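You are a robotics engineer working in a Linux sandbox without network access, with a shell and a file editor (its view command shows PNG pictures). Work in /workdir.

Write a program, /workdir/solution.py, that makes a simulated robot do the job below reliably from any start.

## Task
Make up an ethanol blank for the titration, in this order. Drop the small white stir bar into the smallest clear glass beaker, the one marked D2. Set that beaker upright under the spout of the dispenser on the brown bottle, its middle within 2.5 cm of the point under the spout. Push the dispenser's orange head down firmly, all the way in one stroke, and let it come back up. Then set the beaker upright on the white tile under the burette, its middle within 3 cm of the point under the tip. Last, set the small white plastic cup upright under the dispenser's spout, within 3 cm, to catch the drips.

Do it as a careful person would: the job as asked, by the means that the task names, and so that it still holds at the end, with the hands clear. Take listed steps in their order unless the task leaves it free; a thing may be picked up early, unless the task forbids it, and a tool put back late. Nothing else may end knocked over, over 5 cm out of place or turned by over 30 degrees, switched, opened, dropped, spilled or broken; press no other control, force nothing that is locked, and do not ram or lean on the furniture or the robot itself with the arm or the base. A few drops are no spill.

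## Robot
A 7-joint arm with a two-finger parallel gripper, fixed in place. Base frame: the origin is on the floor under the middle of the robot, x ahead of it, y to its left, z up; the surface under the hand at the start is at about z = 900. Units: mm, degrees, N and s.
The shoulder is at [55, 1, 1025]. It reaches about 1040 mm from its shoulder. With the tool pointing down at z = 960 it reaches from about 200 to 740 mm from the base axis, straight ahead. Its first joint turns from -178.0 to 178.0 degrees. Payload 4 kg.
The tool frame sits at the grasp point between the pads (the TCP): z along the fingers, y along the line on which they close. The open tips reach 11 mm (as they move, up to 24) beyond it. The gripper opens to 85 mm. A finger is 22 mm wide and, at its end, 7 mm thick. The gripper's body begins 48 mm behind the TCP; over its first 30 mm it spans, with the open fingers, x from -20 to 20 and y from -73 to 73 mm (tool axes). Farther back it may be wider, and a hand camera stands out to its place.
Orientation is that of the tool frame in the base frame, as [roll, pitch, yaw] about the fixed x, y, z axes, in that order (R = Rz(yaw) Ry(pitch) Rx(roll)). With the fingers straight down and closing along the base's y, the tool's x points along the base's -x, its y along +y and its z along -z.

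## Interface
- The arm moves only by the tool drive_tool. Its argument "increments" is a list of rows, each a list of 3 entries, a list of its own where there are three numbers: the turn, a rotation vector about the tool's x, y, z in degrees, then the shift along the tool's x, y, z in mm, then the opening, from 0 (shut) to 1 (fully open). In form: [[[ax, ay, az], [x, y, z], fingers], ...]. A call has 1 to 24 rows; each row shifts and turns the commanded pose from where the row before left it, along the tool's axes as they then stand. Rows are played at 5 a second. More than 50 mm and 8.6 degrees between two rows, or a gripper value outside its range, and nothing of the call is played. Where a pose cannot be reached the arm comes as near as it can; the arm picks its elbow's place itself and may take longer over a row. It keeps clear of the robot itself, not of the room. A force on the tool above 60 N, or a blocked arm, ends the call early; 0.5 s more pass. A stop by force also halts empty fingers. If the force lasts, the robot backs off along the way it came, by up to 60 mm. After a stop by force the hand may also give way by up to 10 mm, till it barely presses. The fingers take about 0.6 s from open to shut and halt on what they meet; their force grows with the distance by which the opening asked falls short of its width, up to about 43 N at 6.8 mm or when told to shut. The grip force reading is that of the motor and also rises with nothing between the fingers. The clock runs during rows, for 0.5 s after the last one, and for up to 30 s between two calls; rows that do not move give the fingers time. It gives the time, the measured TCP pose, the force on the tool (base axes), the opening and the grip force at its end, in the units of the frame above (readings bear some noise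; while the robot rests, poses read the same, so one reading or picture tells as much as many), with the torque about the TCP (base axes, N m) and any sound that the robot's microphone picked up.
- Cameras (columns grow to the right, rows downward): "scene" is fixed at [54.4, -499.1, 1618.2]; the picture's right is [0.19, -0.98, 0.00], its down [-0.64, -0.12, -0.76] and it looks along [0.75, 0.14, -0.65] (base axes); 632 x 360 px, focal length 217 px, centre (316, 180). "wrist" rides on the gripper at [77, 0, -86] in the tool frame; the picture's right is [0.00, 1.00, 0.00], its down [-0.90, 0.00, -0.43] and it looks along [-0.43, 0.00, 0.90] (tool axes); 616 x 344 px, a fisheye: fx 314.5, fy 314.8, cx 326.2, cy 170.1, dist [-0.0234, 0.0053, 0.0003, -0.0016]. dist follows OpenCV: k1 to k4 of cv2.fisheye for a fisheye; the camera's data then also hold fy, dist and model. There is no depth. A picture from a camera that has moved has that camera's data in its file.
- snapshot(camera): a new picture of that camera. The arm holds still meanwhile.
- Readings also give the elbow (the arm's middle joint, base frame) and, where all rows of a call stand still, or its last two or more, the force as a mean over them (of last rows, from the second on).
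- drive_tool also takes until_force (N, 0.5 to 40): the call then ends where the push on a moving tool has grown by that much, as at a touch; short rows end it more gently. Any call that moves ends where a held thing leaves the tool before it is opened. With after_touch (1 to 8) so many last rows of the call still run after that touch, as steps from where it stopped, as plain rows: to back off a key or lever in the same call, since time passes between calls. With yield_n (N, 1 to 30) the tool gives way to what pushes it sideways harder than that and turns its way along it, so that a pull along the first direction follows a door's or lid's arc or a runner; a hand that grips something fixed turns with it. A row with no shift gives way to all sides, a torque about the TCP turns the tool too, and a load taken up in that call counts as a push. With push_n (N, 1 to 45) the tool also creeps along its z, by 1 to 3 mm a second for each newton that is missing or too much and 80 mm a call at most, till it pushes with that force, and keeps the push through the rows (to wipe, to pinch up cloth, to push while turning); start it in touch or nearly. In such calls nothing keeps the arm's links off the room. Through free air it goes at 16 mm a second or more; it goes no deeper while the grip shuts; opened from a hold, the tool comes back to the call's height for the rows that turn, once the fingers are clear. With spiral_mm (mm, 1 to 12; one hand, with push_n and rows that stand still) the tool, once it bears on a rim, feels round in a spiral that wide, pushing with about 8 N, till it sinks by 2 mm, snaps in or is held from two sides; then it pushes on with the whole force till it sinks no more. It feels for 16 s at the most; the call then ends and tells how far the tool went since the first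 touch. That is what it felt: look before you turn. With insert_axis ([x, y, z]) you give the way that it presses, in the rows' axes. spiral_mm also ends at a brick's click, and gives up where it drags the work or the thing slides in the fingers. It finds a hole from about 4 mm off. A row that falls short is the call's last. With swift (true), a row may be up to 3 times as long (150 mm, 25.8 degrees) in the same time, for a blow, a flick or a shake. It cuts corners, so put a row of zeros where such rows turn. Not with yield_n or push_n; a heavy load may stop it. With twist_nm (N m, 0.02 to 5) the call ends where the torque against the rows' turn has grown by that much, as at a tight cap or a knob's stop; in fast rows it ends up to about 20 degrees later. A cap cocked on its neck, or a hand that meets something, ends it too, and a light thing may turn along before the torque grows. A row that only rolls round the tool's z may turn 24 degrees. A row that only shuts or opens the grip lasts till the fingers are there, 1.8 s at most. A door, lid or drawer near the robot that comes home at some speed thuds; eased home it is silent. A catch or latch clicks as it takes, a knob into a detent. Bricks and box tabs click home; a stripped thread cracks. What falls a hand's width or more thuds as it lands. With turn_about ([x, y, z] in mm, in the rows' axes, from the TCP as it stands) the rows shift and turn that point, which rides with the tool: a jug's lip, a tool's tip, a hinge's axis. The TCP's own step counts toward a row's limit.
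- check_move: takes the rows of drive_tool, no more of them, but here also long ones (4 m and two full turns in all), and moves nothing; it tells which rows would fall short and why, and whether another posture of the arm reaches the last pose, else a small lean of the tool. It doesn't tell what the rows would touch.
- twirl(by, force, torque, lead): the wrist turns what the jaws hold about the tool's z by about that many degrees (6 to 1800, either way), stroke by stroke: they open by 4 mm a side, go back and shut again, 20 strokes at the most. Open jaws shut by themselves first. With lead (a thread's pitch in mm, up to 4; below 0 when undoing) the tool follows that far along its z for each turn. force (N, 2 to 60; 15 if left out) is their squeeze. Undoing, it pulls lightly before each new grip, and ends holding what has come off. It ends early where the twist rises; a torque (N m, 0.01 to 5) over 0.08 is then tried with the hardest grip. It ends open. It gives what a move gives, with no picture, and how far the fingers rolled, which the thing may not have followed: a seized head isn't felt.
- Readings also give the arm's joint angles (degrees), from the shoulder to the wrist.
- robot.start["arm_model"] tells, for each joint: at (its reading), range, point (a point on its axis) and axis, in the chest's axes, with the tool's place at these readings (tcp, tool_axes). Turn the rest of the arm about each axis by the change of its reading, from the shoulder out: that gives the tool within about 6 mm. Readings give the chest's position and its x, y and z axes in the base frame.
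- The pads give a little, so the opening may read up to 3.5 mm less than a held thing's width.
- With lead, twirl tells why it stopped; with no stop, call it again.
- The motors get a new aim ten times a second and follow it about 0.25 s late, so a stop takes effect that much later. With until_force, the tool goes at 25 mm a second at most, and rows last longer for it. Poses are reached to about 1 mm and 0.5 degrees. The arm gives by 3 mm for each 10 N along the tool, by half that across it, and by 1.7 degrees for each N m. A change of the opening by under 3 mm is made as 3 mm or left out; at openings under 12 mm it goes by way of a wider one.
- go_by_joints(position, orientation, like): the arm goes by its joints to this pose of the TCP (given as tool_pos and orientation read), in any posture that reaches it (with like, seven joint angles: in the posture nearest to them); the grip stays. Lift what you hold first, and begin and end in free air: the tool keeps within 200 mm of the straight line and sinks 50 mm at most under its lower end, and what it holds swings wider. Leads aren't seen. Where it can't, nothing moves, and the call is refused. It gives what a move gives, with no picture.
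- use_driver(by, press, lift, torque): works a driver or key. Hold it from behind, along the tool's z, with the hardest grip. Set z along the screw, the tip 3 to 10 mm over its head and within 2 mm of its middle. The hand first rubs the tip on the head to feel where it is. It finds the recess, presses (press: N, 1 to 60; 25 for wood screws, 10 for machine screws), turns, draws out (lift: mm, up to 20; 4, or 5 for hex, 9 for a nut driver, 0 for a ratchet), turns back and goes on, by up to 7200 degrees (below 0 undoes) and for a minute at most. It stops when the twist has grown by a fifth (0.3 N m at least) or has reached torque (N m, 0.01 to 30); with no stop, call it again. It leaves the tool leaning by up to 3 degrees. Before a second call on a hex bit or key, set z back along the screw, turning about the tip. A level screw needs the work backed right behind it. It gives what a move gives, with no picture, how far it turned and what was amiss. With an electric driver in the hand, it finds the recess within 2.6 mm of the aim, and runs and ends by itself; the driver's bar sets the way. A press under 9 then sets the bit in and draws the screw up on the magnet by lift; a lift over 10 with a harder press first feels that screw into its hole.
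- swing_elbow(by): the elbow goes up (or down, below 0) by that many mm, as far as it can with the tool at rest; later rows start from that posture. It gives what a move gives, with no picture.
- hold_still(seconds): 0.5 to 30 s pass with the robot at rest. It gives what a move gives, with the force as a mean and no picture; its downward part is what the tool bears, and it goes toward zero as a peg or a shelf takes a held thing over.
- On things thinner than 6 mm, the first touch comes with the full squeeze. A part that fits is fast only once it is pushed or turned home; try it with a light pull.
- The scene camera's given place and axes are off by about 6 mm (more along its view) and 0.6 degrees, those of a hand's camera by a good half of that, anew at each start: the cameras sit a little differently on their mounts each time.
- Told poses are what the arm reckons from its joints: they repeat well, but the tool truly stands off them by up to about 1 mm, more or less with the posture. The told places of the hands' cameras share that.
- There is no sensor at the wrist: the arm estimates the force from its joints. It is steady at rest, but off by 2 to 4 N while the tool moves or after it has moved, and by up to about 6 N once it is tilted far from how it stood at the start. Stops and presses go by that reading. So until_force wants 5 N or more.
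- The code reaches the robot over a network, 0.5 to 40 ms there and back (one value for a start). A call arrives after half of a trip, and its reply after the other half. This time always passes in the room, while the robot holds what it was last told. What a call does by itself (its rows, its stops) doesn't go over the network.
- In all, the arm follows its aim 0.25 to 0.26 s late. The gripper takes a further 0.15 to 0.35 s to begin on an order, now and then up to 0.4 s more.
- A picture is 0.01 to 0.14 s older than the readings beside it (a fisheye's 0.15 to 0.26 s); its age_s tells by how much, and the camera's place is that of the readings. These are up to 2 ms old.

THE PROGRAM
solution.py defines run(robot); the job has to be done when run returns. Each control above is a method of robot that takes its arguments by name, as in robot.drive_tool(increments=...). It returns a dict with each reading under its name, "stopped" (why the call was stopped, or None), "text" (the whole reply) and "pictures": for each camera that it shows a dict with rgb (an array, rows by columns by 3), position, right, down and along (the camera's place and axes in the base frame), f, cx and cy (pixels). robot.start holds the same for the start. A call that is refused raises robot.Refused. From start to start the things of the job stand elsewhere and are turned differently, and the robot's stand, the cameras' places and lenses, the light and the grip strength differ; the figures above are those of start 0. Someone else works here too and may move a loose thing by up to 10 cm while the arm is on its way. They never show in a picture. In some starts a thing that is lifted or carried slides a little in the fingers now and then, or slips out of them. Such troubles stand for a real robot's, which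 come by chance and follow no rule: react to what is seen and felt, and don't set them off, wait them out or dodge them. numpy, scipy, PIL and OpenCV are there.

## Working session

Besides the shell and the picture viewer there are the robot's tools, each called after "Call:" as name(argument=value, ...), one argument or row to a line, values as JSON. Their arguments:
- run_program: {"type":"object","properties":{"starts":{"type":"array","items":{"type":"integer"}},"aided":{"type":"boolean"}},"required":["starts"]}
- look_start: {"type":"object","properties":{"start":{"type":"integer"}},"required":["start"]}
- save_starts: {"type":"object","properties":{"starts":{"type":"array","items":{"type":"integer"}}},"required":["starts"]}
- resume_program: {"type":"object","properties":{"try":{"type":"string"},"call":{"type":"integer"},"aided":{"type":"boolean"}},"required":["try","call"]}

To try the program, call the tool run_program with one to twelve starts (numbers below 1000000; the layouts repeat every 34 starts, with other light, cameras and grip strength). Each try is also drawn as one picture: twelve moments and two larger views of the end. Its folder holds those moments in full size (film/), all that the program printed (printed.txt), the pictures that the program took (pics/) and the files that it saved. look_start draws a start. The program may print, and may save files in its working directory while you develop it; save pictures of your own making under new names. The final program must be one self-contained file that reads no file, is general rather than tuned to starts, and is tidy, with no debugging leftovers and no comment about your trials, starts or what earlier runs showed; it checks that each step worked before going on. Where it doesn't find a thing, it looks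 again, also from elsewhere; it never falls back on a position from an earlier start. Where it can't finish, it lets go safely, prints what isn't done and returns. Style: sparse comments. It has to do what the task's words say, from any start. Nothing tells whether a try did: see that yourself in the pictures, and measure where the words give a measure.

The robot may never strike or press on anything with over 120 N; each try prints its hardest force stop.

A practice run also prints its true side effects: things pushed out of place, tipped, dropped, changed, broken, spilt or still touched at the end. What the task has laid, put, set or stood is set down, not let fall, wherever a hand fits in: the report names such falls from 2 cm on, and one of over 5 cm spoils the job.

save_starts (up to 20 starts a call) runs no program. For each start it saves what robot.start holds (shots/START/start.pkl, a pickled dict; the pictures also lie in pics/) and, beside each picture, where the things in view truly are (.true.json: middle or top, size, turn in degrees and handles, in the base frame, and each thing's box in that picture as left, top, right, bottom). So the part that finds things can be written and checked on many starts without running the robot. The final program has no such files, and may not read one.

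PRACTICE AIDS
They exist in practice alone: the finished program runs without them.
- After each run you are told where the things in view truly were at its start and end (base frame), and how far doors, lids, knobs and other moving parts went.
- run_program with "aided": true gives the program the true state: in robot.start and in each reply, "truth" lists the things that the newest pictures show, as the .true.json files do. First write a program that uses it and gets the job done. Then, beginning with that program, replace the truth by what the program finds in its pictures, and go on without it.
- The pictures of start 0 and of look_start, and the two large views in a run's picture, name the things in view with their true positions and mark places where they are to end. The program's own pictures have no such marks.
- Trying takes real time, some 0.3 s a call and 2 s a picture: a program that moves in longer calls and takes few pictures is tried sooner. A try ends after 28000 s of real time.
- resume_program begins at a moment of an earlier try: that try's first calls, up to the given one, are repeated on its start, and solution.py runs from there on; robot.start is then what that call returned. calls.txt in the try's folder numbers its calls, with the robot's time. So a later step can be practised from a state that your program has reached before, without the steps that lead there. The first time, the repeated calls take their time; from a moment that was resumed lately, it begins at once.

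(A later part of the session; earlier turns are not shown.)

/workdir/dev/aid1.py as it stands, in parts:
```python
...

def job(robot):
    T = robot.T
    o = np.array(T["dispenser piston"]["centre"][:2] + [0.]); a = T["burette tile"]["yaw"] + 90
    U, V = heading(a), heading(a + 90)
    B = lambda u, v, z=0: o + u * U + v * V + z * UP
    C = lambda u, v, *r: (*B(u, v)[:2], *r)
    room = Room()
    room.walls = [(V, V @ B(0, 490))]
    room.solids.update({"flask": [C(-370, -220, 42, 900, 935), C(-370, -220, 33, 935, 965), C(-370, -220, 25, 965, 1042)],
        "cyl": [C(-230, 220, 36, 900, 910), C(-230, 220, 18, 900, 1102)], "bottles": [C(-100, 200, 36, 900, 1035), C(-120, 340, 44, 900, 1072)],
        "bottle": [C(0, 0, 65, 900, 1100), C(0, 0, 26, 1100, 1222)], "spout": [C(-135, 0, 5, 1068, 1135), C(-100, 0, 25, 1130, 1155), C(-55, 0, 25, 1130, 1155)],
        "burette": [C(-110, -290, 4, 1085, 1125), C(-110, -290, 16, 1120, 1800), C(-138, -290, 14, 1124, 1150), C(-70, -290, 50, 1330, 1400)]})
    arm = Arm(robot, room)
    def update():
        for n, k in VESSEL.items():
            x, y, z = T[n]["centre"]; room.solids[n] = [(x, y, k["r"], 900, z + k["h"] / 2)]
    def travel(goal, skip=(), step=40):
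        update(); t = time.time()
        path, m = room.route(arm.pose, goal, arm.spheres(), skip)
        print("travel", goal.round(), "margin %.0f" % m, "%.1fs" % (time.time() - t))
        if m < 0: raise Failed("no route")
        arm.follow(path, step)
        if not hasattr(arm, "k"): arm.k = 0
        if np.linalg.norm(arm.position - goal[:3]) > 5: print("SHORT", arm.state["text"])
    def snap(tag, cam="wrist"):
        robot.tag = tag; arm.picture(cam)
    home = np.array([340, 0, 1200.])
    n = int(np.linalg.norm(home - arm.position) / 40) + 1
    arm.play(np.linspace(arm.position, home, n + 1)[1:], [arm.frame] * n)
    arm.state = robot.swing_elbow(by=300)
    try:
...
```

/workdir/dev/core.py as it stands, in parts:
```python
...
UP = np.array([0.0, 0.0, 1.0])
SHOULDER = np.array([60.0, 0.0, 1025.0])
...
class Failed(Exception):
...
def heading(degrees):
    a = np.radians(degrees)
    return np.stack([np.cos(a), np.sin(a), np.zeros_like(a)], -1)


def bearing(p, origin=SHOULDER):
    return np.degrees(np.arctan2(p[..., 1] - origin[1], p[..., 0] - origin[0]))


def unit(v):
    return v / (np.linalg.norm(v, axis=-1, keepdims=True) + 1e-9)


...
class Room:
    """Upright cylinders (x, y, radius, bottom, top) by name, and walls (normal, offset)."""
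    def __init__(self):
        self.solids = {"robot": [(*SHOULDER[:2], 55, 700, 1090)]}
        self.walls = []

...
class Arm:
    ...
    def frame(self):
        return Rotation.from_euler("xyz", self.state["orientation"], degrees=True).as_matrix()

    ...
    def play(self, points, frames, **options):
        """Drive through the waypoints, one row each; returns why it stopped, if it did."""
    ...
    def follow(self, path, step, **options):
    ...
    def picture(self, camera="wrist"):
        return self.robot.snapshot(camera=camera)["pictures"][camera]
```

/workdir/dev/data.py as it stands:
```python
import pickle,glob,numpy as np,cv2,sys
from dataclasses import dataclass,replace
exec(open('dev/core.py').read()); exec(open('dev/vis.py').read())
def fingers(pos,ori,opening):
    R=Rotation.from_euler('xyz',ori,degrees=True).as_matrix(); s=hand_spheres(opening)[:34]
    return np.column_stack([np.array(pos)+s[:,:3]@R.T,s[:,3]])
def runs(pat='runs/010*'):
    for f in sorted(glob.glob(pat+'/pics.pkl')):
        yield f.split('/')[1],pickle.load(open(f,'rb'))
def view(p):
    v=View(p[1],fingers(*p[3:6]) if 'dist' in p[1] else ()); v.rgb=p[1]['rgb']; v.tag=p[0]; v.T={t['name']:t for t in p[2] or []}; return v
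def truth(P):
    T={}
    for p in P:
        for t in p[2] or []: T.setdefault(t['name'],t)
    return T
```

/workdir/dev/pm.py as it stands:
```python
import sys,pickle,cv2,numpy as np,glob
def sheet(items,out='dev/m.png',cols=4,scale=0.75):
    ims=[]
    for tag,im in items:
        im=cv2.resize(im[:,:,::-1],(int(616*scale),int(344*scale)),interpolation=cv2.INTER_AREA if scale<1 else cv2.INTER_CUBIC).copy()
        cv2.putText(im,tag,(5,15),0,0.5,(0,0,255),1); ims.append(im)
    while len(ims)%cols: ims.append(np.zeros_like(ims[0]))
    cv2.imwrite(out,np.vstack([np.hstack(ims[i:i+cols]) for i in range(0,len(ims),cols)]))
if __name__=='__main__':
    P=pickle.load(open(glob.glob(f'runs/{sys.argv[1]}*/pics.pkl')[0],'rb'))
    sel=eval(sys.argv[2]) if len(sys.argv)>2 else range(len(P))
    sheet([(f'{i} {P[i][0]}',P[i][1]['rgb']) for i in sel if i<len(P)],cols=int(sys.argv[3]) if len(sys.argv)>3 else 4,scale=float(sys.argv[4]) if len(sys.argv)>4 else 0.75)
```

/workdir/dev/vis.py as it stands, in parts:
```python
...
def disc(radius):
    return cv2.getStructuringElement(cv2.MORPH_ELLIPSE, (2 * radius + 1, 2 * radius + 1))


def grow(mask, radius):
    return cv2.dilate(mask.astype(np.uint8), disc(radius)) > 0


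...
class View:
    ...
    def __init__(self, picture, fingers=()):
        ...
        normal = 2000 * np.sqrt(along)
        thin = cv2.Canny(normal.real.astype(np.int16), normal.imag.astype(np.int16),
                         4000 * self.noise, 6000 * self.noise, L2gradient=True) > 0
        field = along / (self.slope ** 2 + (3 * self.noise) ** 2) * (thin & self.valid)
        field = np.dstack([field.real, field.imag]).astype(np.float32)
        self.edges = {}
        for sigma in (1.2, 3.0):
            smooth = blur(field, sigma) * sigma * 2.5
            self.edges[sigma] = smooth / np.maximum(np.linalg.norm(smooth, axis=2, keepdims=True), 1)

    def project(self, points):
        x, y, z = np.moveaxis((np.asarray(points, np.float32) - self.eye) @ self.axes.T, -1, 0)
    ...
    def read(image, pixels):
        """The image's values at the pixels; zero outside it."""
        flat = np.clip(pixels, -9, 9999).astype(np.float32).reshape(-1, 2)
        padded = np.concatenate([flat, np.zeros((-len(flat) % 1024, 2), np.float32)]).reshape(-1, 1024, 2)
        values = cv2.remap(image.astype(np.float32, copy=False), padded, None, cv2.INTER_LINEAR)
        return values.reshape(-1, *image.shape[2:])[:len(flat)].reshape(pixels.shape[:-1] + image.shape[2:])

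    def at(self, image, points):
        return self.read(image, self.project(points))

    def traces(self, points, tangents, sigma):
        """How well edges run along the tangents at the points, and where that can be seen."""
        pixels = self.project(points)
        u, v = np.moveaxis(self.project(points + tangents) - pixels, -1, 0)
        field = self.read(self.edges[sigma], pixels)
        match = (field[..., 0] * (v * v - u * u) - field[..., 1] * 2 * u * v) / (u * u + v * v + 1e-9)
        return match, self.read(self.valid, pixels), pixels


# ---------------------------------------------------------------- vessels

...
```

View /workdir/dev/m.png

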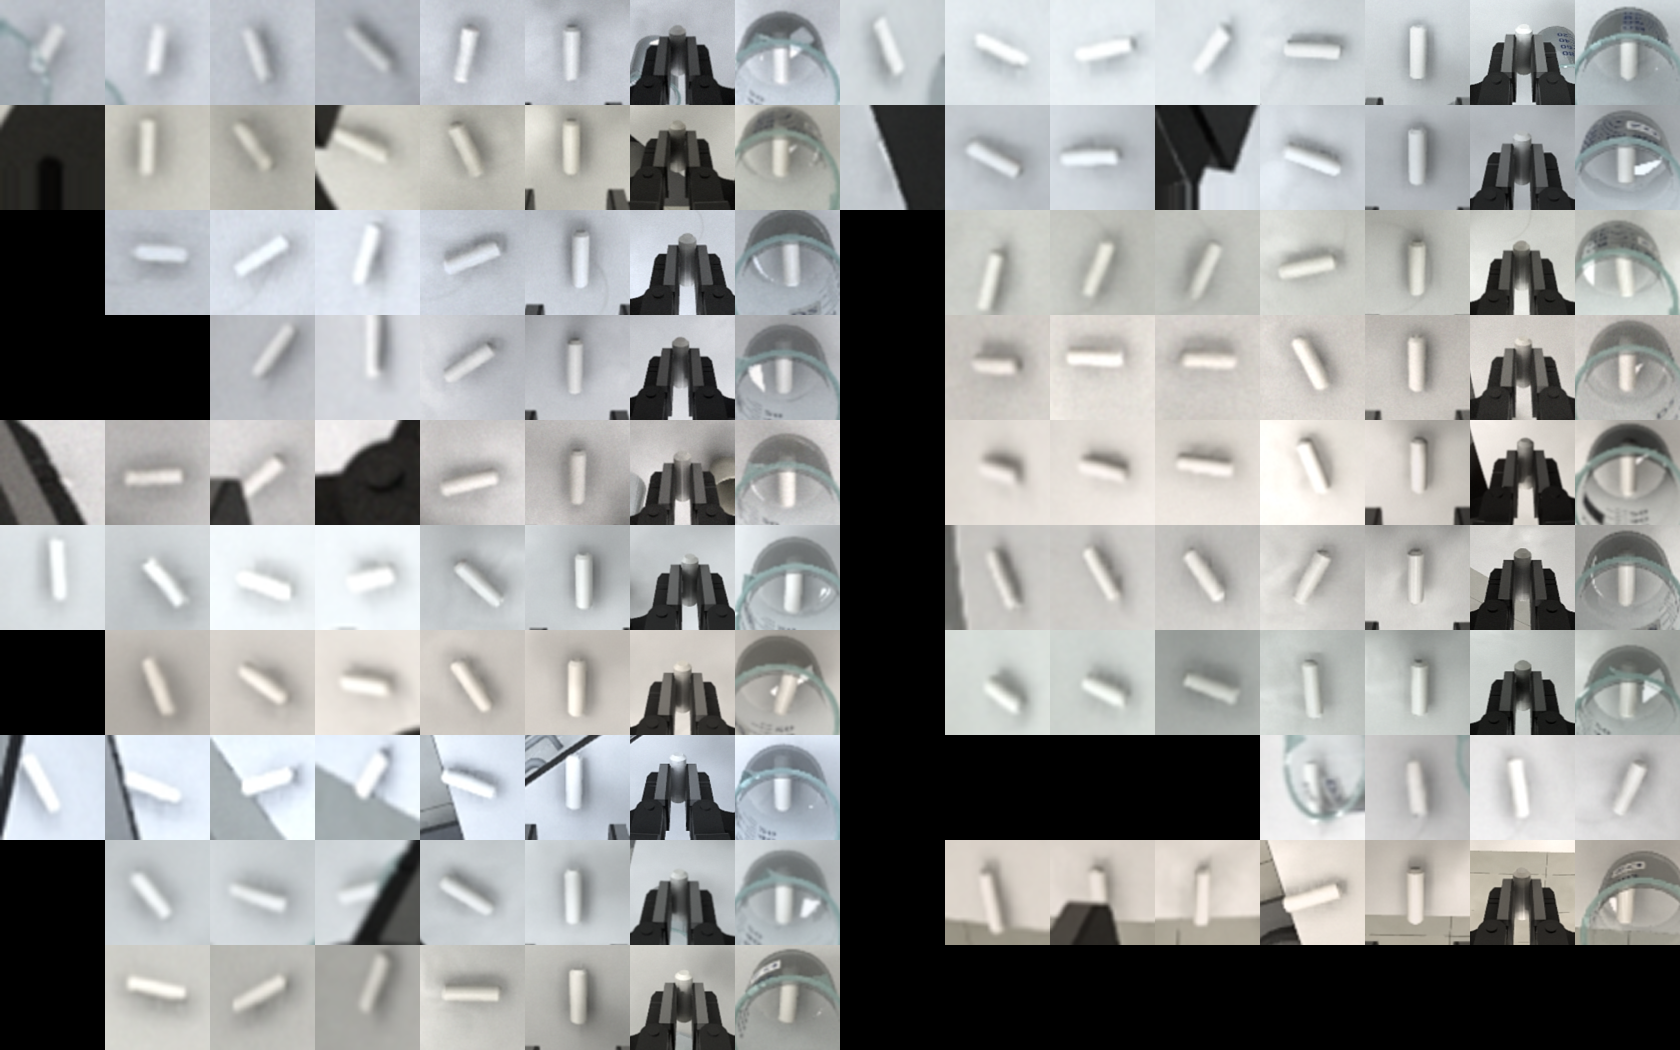

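```bash
cd /workdir; python3 - <<'E'
s=open('dev/vis.py').read()
i=s.index('# ---------------------------------------------------------------- vessels')
s=s[:i]
s=s.replace('''            self.edges[sigma] = smooth / np.maximum(np.linalg.norm(smooth, axis=2, keepdims=True), 1)
''','''            self.edges[sigma] = smooth / np.maximum(np.linalg.norm(smooth, axis=2, keepdims=True), 1)
        self.ridges = cv2.morphologyEx(self.light, cv2.MORPH_TOPHAT, disc(13))
''').replace("return match, self.read(self.valid, pixels), pixels","return match, self.read(self.valid, pixels)")
s+='''# ---------------------------------------------------------------- loose things
# A place is (x, y, z, turn): the middle of the thing's foot, and the bar's direction.

class Vessel:
    step, turns, enough = 6, (0,), 0.5

    def __init__(self, name, foot, rim, height, glass):
        self.name, self.foot, self.rim, self.height, self.glass = name, foot, rim, height, glass

    def outline(self, eyes):
        """Points, tangents and weights of rim, foot and sides, for eyes in the vessel's own frame."""
        taper = (self.rim - self.foot) / self.height
        limit = (self.foot + taper * eyes[:, 2]) / (np.hypot(eyes[:, 0], eyes[:, 1]) + 1e-6)
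        side = np.degrees(np.arccos(np.clip(limit, -1, 1)))[:, None]
        ring, rise = np.arange(-172.5, 180, 15), np.linspace(0.15, 0.85, 6)
        angles = np.hstack([np.tile(ring, (len(eyes), 2)), side.repeat(6, 1), -side.repeat(6, 1)])
        out = heading((bearing(eyes, (0, 0))[:, None] + angles).astype(np.float32))
        heights = self.height * np.concatenate([np.ones(24), np.zeros(24), rise, rise])[:, None]
        points = out * (self.foot + taper * heights) + UP * heights
        tangents = np.hstack([out[:, :48, [1, 0, 2]] * [-1, 1, 0], UP + taper * out[:, 48:]])
        front, through = np.abs(ring) < side, 0.25 * self.glass
        weights = np.hstack([np.where(front | (eyes[:, 2:] > self.height), 1, through),
                             np.where(front, 0.8, through),
                             np.clip(1.3 - 1.5 * limit, 0, 1.2)[:, None].repeat(12, 1)])
        return points, tangents, weights / weights.sum(1, keepdims=True), out[:, :24]

    def likely(self, view, points):
        return view.at(grow(view.valid, 15), points + UP * self.height) > 0

    def rate(self, view, places, sigma):
        points, tangents, weights, out = self.outline(view.eye - places[:, :3])
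        points = points + places[:, None, :3]
        match, seen = view.traces(points, tangents, sigma)
        cover = (weights * seen).sum(1)
        shape = (weights * seen * match).sum(1) / (cover + 0.03)
        tint, rim = view.teal if self.glass else view.yellow, points[:, :24]
        inset = 0.5 if self.glass else 3
        contrast = np.clip(view.at(tint, rim - inset * out) - view.at(tint, rim + 7 * out), -0.06, 0.06)
        contrast = (contrast * seen[:, :24]).sum(1) / (seen[:, :24].sum(1) + 1)
        from_above = np.clip((view.eye[2] - places[:, 2] - self.height - 40) / 60, 0, 1)
        colour = np.clip(0.6 + 0.4 * contrast / (0.018 if self.glass else 0.03), 0.3, 1)
        return shape * (1 - from_above * (1 - colour)), cover


class Bar:
    name, height, length = "stir bar", 10, 35
    step, turns, enough = 3, tuple(range(0, 180, 15)), 0.5

    def likely(self, view, points):
        centres = points + UP * self.height / 2
        return (view.at(view.ridges * view.valid, centres) > 0.03) & (view.at(view.light, centres) > -0.5)

    def rate(self, view, places, sigma):
        centres, along = places[:, :3] + UP * self.height / 2, heading(places[:, 3])
        across = unit(np.cross(along, view.eye - centres))

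        def spots(lengths, widths):
            a, b = (x.ravel()[:, None] for x in np.meshgrid(lengths, widths))
            return centres[:, None] + a * along[:, None] + b * across[:, None]

        stations = np.linspace(-13, 13, 5)
        pixels = view.project(spots(stations, (-8, 0, 8)))
        left, core, right = view.read(view.light, pixels).reshape(-1, 3, 5).swapaxes(0, 1)
        ends = view.at(view.light, spots((-22.5, 22.5), (0,)))
        ridge = np.clip(np.minimum(core - left, core - right) / 0.07, -1, 1).mean(1)
        ended = np.clip((core[:, [0, -1]] - ends) / 0.04, -1, 1).mean(1)
        sides, seen = view.traces(spots(stations, (-4.7, 4.7)), along[:, None], sigma)
        caps, _ = view.traces(spots((-17.3, 17.3), (-1.5, 1.5)), across[:, None], sigma)
        around = view.at(view.light, spots((-25, 0, 25), (-17, 17)))
        plain = np.clip(1.5 - np.median(np.abs(around - core.mean(1, keepdims=True) + 0.08), 1) / 0.3, 0, 1)
        even = np.clip(1.3 - np.ptp(core, axis=1) / 0.5, 0, 1)
        neutral = np.clip(1.6 - np.abs(view.read(view.yellow, pixels[:, 5:10])).mean(1) / 0.08, 0, 1)
        shape = 0.35 * ridge + 0.25 * ended + 0.28 * sides.mean(1) + 0.12 * caps.mean(1)
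        return shape * plain * even * neutral * (seen.min(1) > 0.5), seen.mean(1) ** 2


BEAKER = Vessel("beaker", 26.0, 26.5, 71.0, True)
CUP = Vessel("cup", 19.8, 25.4, 44.5, False)
BAR = Bar()


def lattice(*ranges):
    return np.stack(np.meshgrid(*ranges, indexing="ij"), -1).reshape(-1, len(ranges))


def spread(span, step):
    return step * np.arange(-(span // step), span // step + 1)


def refine(thing, view, place, span=7.5):
    """The best place near this one in one picture, with its rating and how much of it shows."""
    for reach, step, twist, sigma in ((span, 2.5, 8, 3.0), (3, 1.5, 4, 1.2), (0.7, 0.7, 2, 1.2)):
        turns = (-twist, 0, twist) if len(thing.turns) > 1 else (0,)
        places = place + lattice(spread(reach, step), spread(reach, step), (0,), turns)
        rating, cover = thing.rate(view, places, sigma)
        best = np.argmax(rating * np.sqrt(cover))
        place = places[best]
    return place, rating[best], cover[best]


def search(thing, views, middle, span):
    """Places of the thing on the surface round `middle`, best first, each with its support."""
    offsets = spread(span, thing.step)
    cells = middle + lattice(offsets, offsets, (0,))
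    inside = np.linalg.norm(cells - middle, axis=1) <= span
    votes, turn, top = np.zeros((3, len(cells)), np.float32)
    for view in views:
        index = np.flatnonzero(inside & thing.likely(view, cells))
        vote = np.zeros(len(cells), np.float32)
        for degrees in thing.turns if len(index) else ():
            rating, cover = thing.rate(view, np.column_stack([cells[index], np.full(len(index), degrees)]), 3.0)
            vote[index] = np.maximum(vote[index], cover * np.maximum(rating - 0.2, 0))
            turn[vote > top] = degrees
            top = np.maximum(top, vote)
        votes += cv2.dilate(vote.reshape(len(offsets), -1), disc(7 // thing.step)).ravel()
    votes += top / 4
    found = []
    for _ in range(10 if span > 200 else 4):
        best = np.argmax(votes)
        if votes[best] <= 0:
            break
        votes[np.linalg.norm(cells - cells[best], axis=1) < 18] = 0
        fits = [refine(thing, view, np.append(cells[best], turn[best])) for view in views]
        places, ratings, covers = map(np.array, zip(*fits))
        support = covers * np.maximum(ratings - thing.enough, -0.12)
        weights = np.maximum(support, 1e-6) / [np.sum((view.eye - cells[best]) ** 2) for view in views]
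        found.append((support.sum(), np.average(places, 0, weights)))
    return sorted(found, key=lambda item: -item[0])
'''
open('dev/vis.py','w').write(s)
E
cat > dev/v5.py <<'E'
exec(open('dev/data.py').read())
import time
for name,P in list(runs())+list(runs('runs/009*')):
    T=truth(P[:10])
    vs=[view(p) for p in P[:10] if p[0] in('arc','strip')]
    if not vs: continue
    s=f'{name:12s}'
    for n,V in(('beaker',BEAKER),('sample cup',CUP),('stir bar',BAR)):
        c=np.array(T[n]['centre']);t=time.time()
        f=search(V,vs,np.array([60,0,900.]),740)
        good=[x for x in f if np.linalg.norm(x[1][:2]-c[:2])<25]; bad=[x for x in f if np.linalg.norm(x[1][:2]-c[:2])>=25]
        s+=' | %s %s next %s %.1fs'%(n[:4],'%.2f e%.0f'%(good[0][0],np.linalg.norm(good[0][1][:2]-c[:2])) if good else 'MISS', '%.2f %s'%(bad[0][0],bad[0][1][:2].astype(int)) if bad else '-',time.time()-t)
    print(s)
E
time python3 dev/v5.py
```

```text
010_start10  | beak 0.88 e3 next -0.02 [ 191 -243] 0.8s | samp 0.43 e2 next -0.16 [ 186 -259] 0.8s | stir 1.68 e3 next 0.18 [400 -49] 2.9s
010_start18  | beak 0.89 e7 next -0.20 [ 197 -236] 0.7s | samp 0.28 e9 next -0.09 [  99 -336] 0.7s | stir 0.89 e7 next 0.40 [ 641 -278] 2.5s
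010_start21  | beak 0.39 e4 next -0.14 [302   0] 0.7s | samp 0.23 e4 next -0.07 [ -1 201] 0.8s | stir 1.10 e5 next 0.18 [649 215] 2.5s
010_start23  | beak 0.54 e5 next -0.17 [304 -11] 0.6s | samp 0.54 e6 next 0.00 [  3 217] 0.7s | stir 0.83 e8 next 0.52 [673 166] 2.2s
010_start24  | beak 0.67 e3 next -0.17 [296 -46] 0.7s | samp 0.35 e2 next 0.00 [  3 203] 0.7s | stir MISS next 0.31 [642 205] 2.5s
010_start26  | beak 0.76 e1 next -0.08 [353 -69] 0.7s | samp 0.36 e6 next -0.20 [353 -63] 0.7s | stir 1.45 e2 next 0.31 [ 324 -264] 2.1s
010_start28  | beak 0.37 e3 next -0.16 [292 -61] 0.7s | samp 0.27 e6 next -0.03 [ -2 195] 0.7s | stir 1.09 e1 next 0.32 [694 179] 2.1s
010_start29  | beak 1.09 e3 next -0.16 [ 241 -187] 0.7s | samp 0.68 e4 next -0.06 [ -2 201] 0.7s | stir 0.72 e4 next 0.65 [ 673 -240] 2.6s
010_start31  | beak 0.21 e1 next -0.32 [ 358 -261] 0.7s | samp 0.24 e2 next -0.12 [274 181] 0.7s | stir 0.73 e4 next 0.29 [760 -24] 2.0s
010_start32  | beak 0.85 e5 next 0.15 [359  -2] 0.7s | samp 0.74 e4 next -0.14 [356 -17] 0.7s | stir 1.09 e4 next 0.27 [ 310 -582] 2.1s
010_start5   | beak 0.99 e2 next -0.22 [ 263 -240] 0.6s | samp 0.88 e3 next -0.07 [ -1 202] 0.7s | stir 1.47 e1 next 0.39 [ 397 -239] 2.7s
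010_start6   | beak 0.63 e5 next 0.02 [ 192 -242] 0.7s | samp 0.56 e5 next -0.18 [ 183 -252] 0.7s | stir 0.77 e5 next 0.27 [ 608 -312] 2.5s
009_start1   | beak 0.80 e6 next -0.04 [247   7] 0.3s | samp 0.60 e6 next -0.24 [ 251 -152] 0.3s | stir 1.04 e8 next 0.18 [253 700] 1.2s
009_start11  | beak 0.52 e5 next -0.01 [255 -46] 0.3s | samp 0.08 e6 next -0.24 [ 259 -207] 0.3s | stir 1.01 e4 next 0.34 [105  80] 1.2s
009_start12  | beak 0.54 e5 next 0.04 [ 218 -285] 0.3s | samp 0.09 e4 next -0.24 [215 -71] 0.3s | stir 0.80 e3 next 0.10 [ 624 -101] 0.9s
009_start25  | beak 0.77 e1 next 0.02 [ 214 -282] 0.3s | samp 0.24 e1 next -0.24 [ 103 -394] 0.4s | stir 1.07 e1 next 0.22 [137   2] 1.2s
009_start3   | beak 0.73 e5 next -0.02 [ 246 -173] 0.3s | samp 0.71 e4 next -0.23 [ 138 -287] 0.3s | stir 1.07 e5 next 0.21 [-58 -33] 1.0s
009_start4   | beak 0.73 e1 next -0.07 [ 213 -280] 0.3s | samp 0.34 e2 next -0.18 [194 -61] 0.4s | stir 0.95 e2 next 0.20 [139   2] 1.1s
009_start7   | beak 0.68 e5 next 0.02 [300 105] 0.3s | samp 0.70 e3 next -0.24 [76 -8] 0.4s | stir 0.68 e8 next 0.30 [ 82 144] 1.1s
real	1m3.953s
user	1m28.209s
sys	0m2.030s
```

```bash
cd /workdir; cat > dev/v6.py <<'E'
exec(open('dev/data.py').read())
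from pm import sheet
def plain(v):
    rough=(v.slope>max(4.5*v.noise,0.013))|(v.light<-0.6)|(np.abs(v.teal)>0.09)|(np.abs(v.yellow)>0.09)|~v.valid
    depth=cv2.distanceTransform((~rough).astype(np.uint8),cv2.DIST_L2,3)
    labels,n=ndimage.label(depth>9)
    wide=np.unique(labels[depth>26])
    return grow(np.isin(labels,wide[wide>0]),8)&~rough
it=[]
for s in (28,24,31,29,32):
    name,P=next(runs(f'runs/010_start{s}'))
    for i in (2,3,4,8):
        v=view(P[i]); im=v.rgb.copy(); m=plain(v); im[m]=im[m]//2+np.array([0,100,0],np.uint8); it.append((f'{s} {v.noise:.4f}',im))
sheet(it,cols=4,scale=0.72)
E
python3 dev/v6.py
```

```text
(no output)
```

View /workdir/dev/m.png

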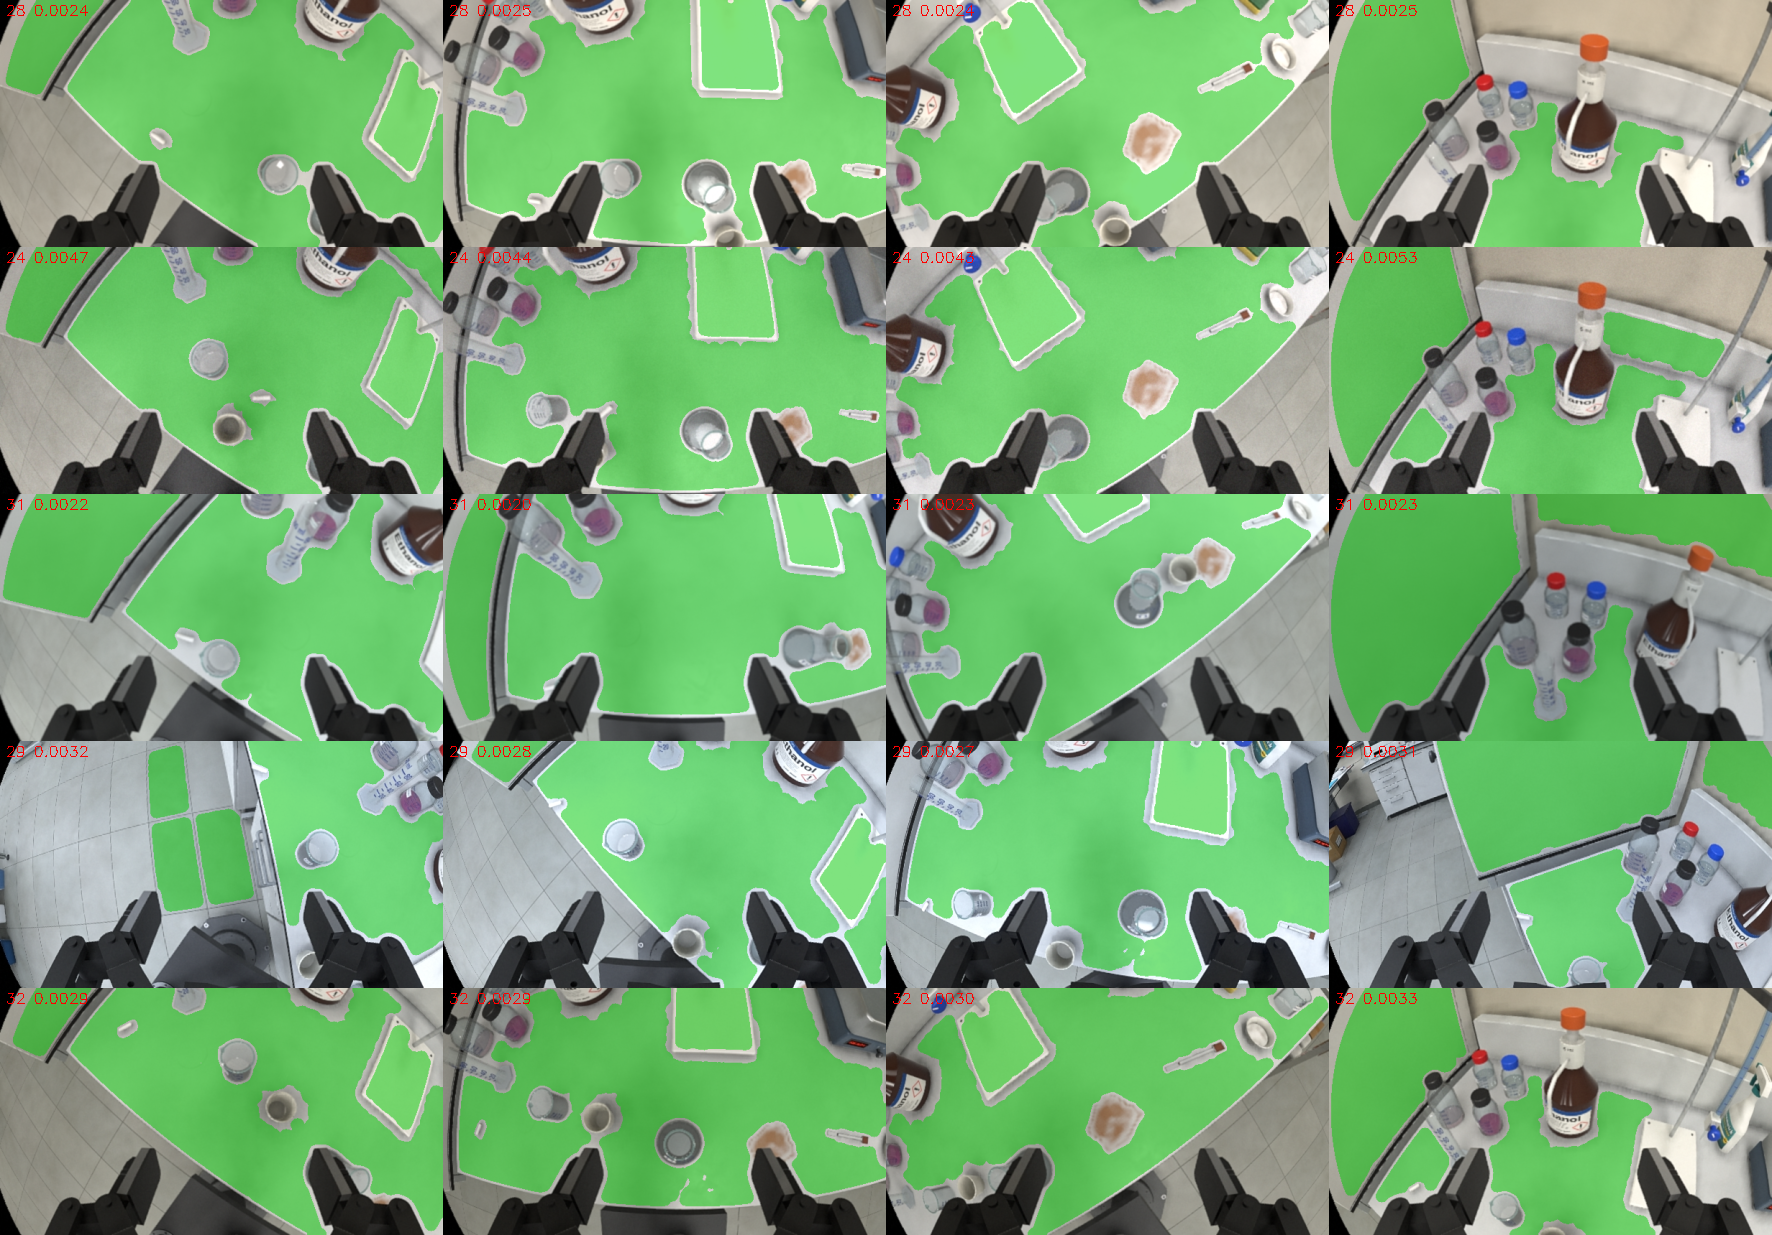

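```bash
cd /workdir; cat > dev/v7.py <<'E'
exec(open('dev/data.py').read())
rows=[]
for s,idx in ((31,(2,3,8)),(28,(3,8,9)),(6,(2,3,8)),(18,(2,7,8))):
    name,P=next(runs(f'runs/010_start{s}')); T=truth(P); c=np.array(T['measuring cylinder']['centre']); row=[]
    for i in idx:
        v=view(P[i]); u=tuple(map(float,v.project(c+30*UP)))
        e=np.linalg.norm(v.edges[1.2],axis=2); im=v.rgb.copy()
        cv2.circle(im,np.round(v.project(c+100*UP)).astype(int),1,(255,0,0),-1)
        for x in (im,np.dstack([np.clip(v.slope/0.02,0,1)*255,np.clip(v.slope/0.02,0,1)*255,e*255]).astype(np.uint8)):
            row.append(cv2.resize(cv2.getRectSubPix(x,(150,150),u),(280,280),interpolation=cv2.INTER_CUBIC))
    rows.append(np.hstack(row))
cv2.imwrite('dev/m.png',np.vstack(rows)[:,:,::-1])
E
python3 dev/v7.py
```

```text
(no output)
```

View /workdir/dev/m.png

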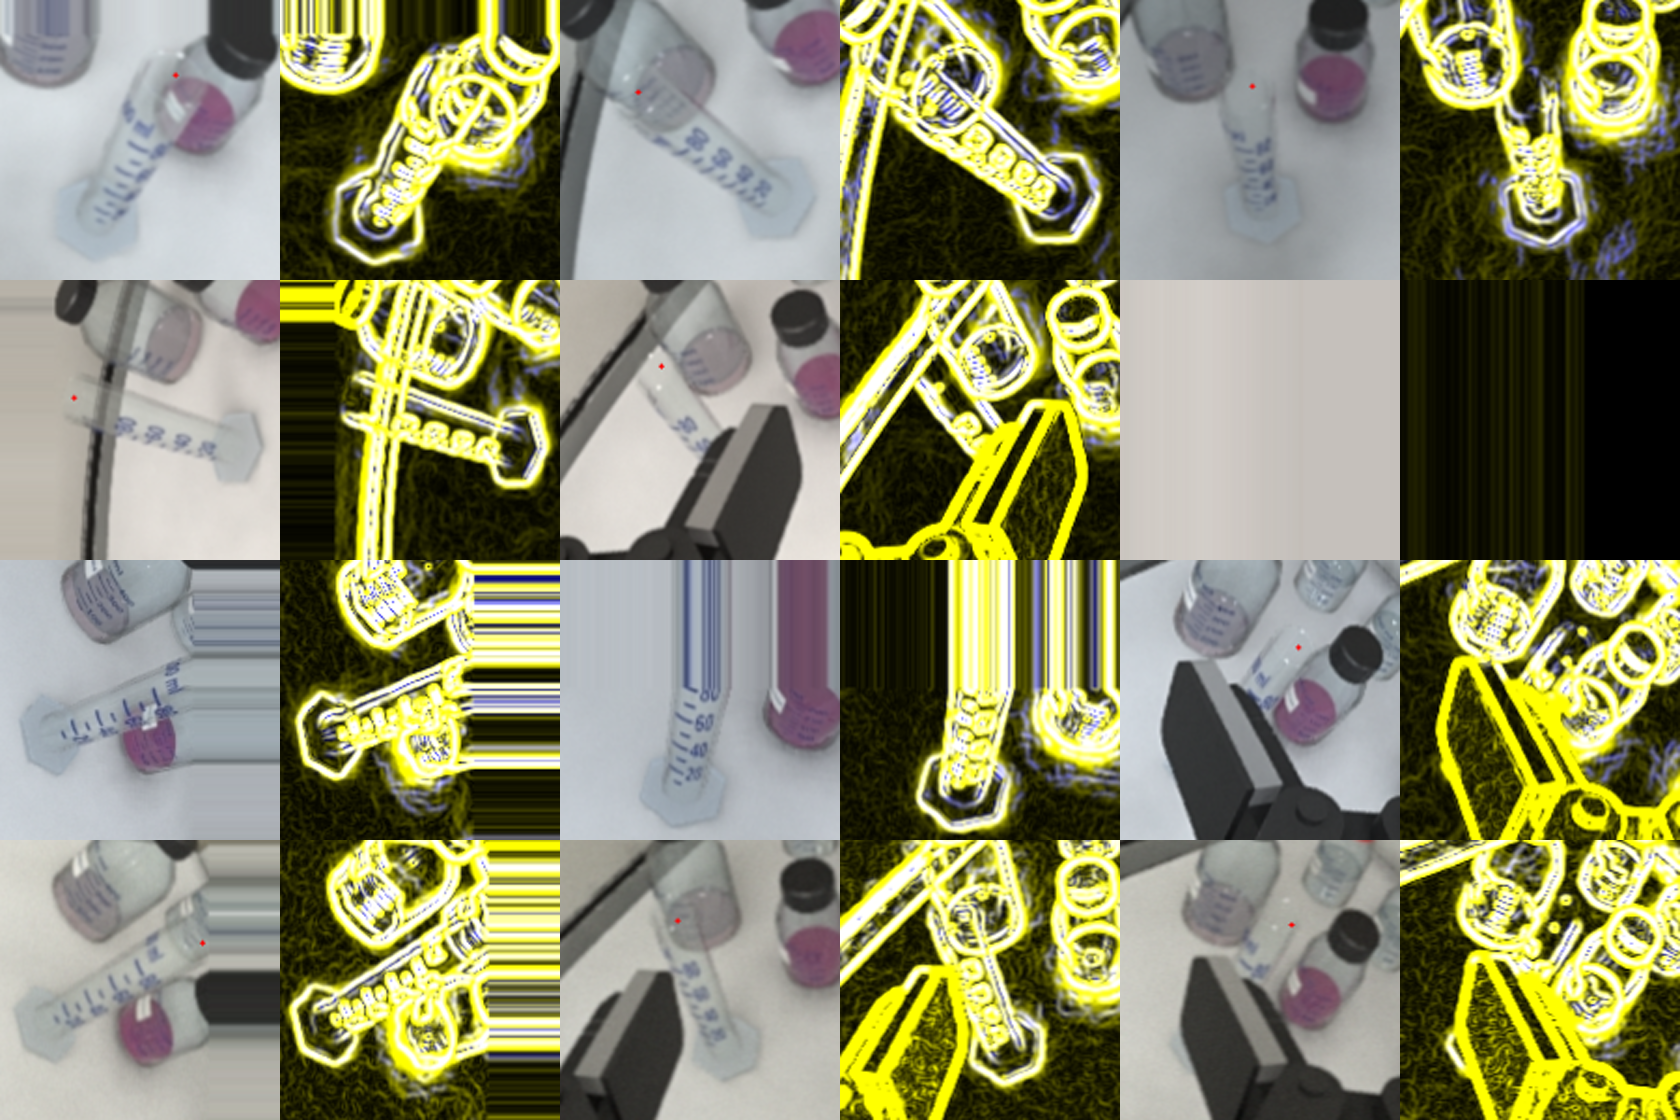

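```bash
cd /workdir; python3 - <<'E'
s=open('dev/core.py').read()
s=s.replace('''{"robot": [(*SHOULDER[:2], 55, 700, 1090)]}''','''{"robot": [(*SHOULDER[:2], 55, 700, 1090), (-60, 165, 40, 700, 1500), (-60, 165, 100, 1480, 1700)]}''')
open('dev/core.py','w').write(s)
a=open('dev/aid1.py').read()
spy=a[:a.index('def job(robot):')]
open('dev/spy.py','w').write(spy)
open('dev/surv.py','w').write('''
def job(robot):
    room = Room(); arm = Arm(robot, room)
    home = np.array([340, 0, 1200.])
    n = int(np.linalg.norm(home - arm.position) / 40) + 1
    arm.play(np.linspace(arm.position, home, n + 1)[1:], [arm.frame] * n)
    arm.state = robot.swing_elbow(by=300)
    try:
        arm.state = robot.go_by_joints(position=home.tolist(), orientation=[180, 0, 0], like=[0, -3, 0, 82, 0, 102, 0])
    except robot.robot.Refused as e:
        raise Failed(str(e))
    def go(b, r, z, lean, tag):
        p = arm.pose; b0 = bearing(p); r0 = np.linalg.norm((p[:3] - SHOULDER)[:2])
        s = np.linspace([b0, r0, p[2], p[3], p[4]], [b, r, z, 180, lean], 30)
        arm.follow(np.column_stack([SHOULDER[:2] + s[:, 1:2] * heading(s[:, 0])[:, :2], s[:, 2:]]), 40)
        if tag:
            arm.state = robot.hold_still(seconds=0.5); robot.tag = tag; arm.picture()
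    robot.tag = "scene"; arm.picture("scene")
    for b in (75, 50, 25, 0, -25, -50, -75): go(b, 300, 1215, -31, "arc")
    for b in (-80, -55, -30, -5, 20, 45): go(b, 370, 1300, -66, "far")
    go(10, 330, 1220, -10, None)
    arm.state = robot.swing_elbow(by=300)
''')
E
cat dev/core.py dev/spy.py dev/surv.py > solution.py
```

```text
(no output)
```

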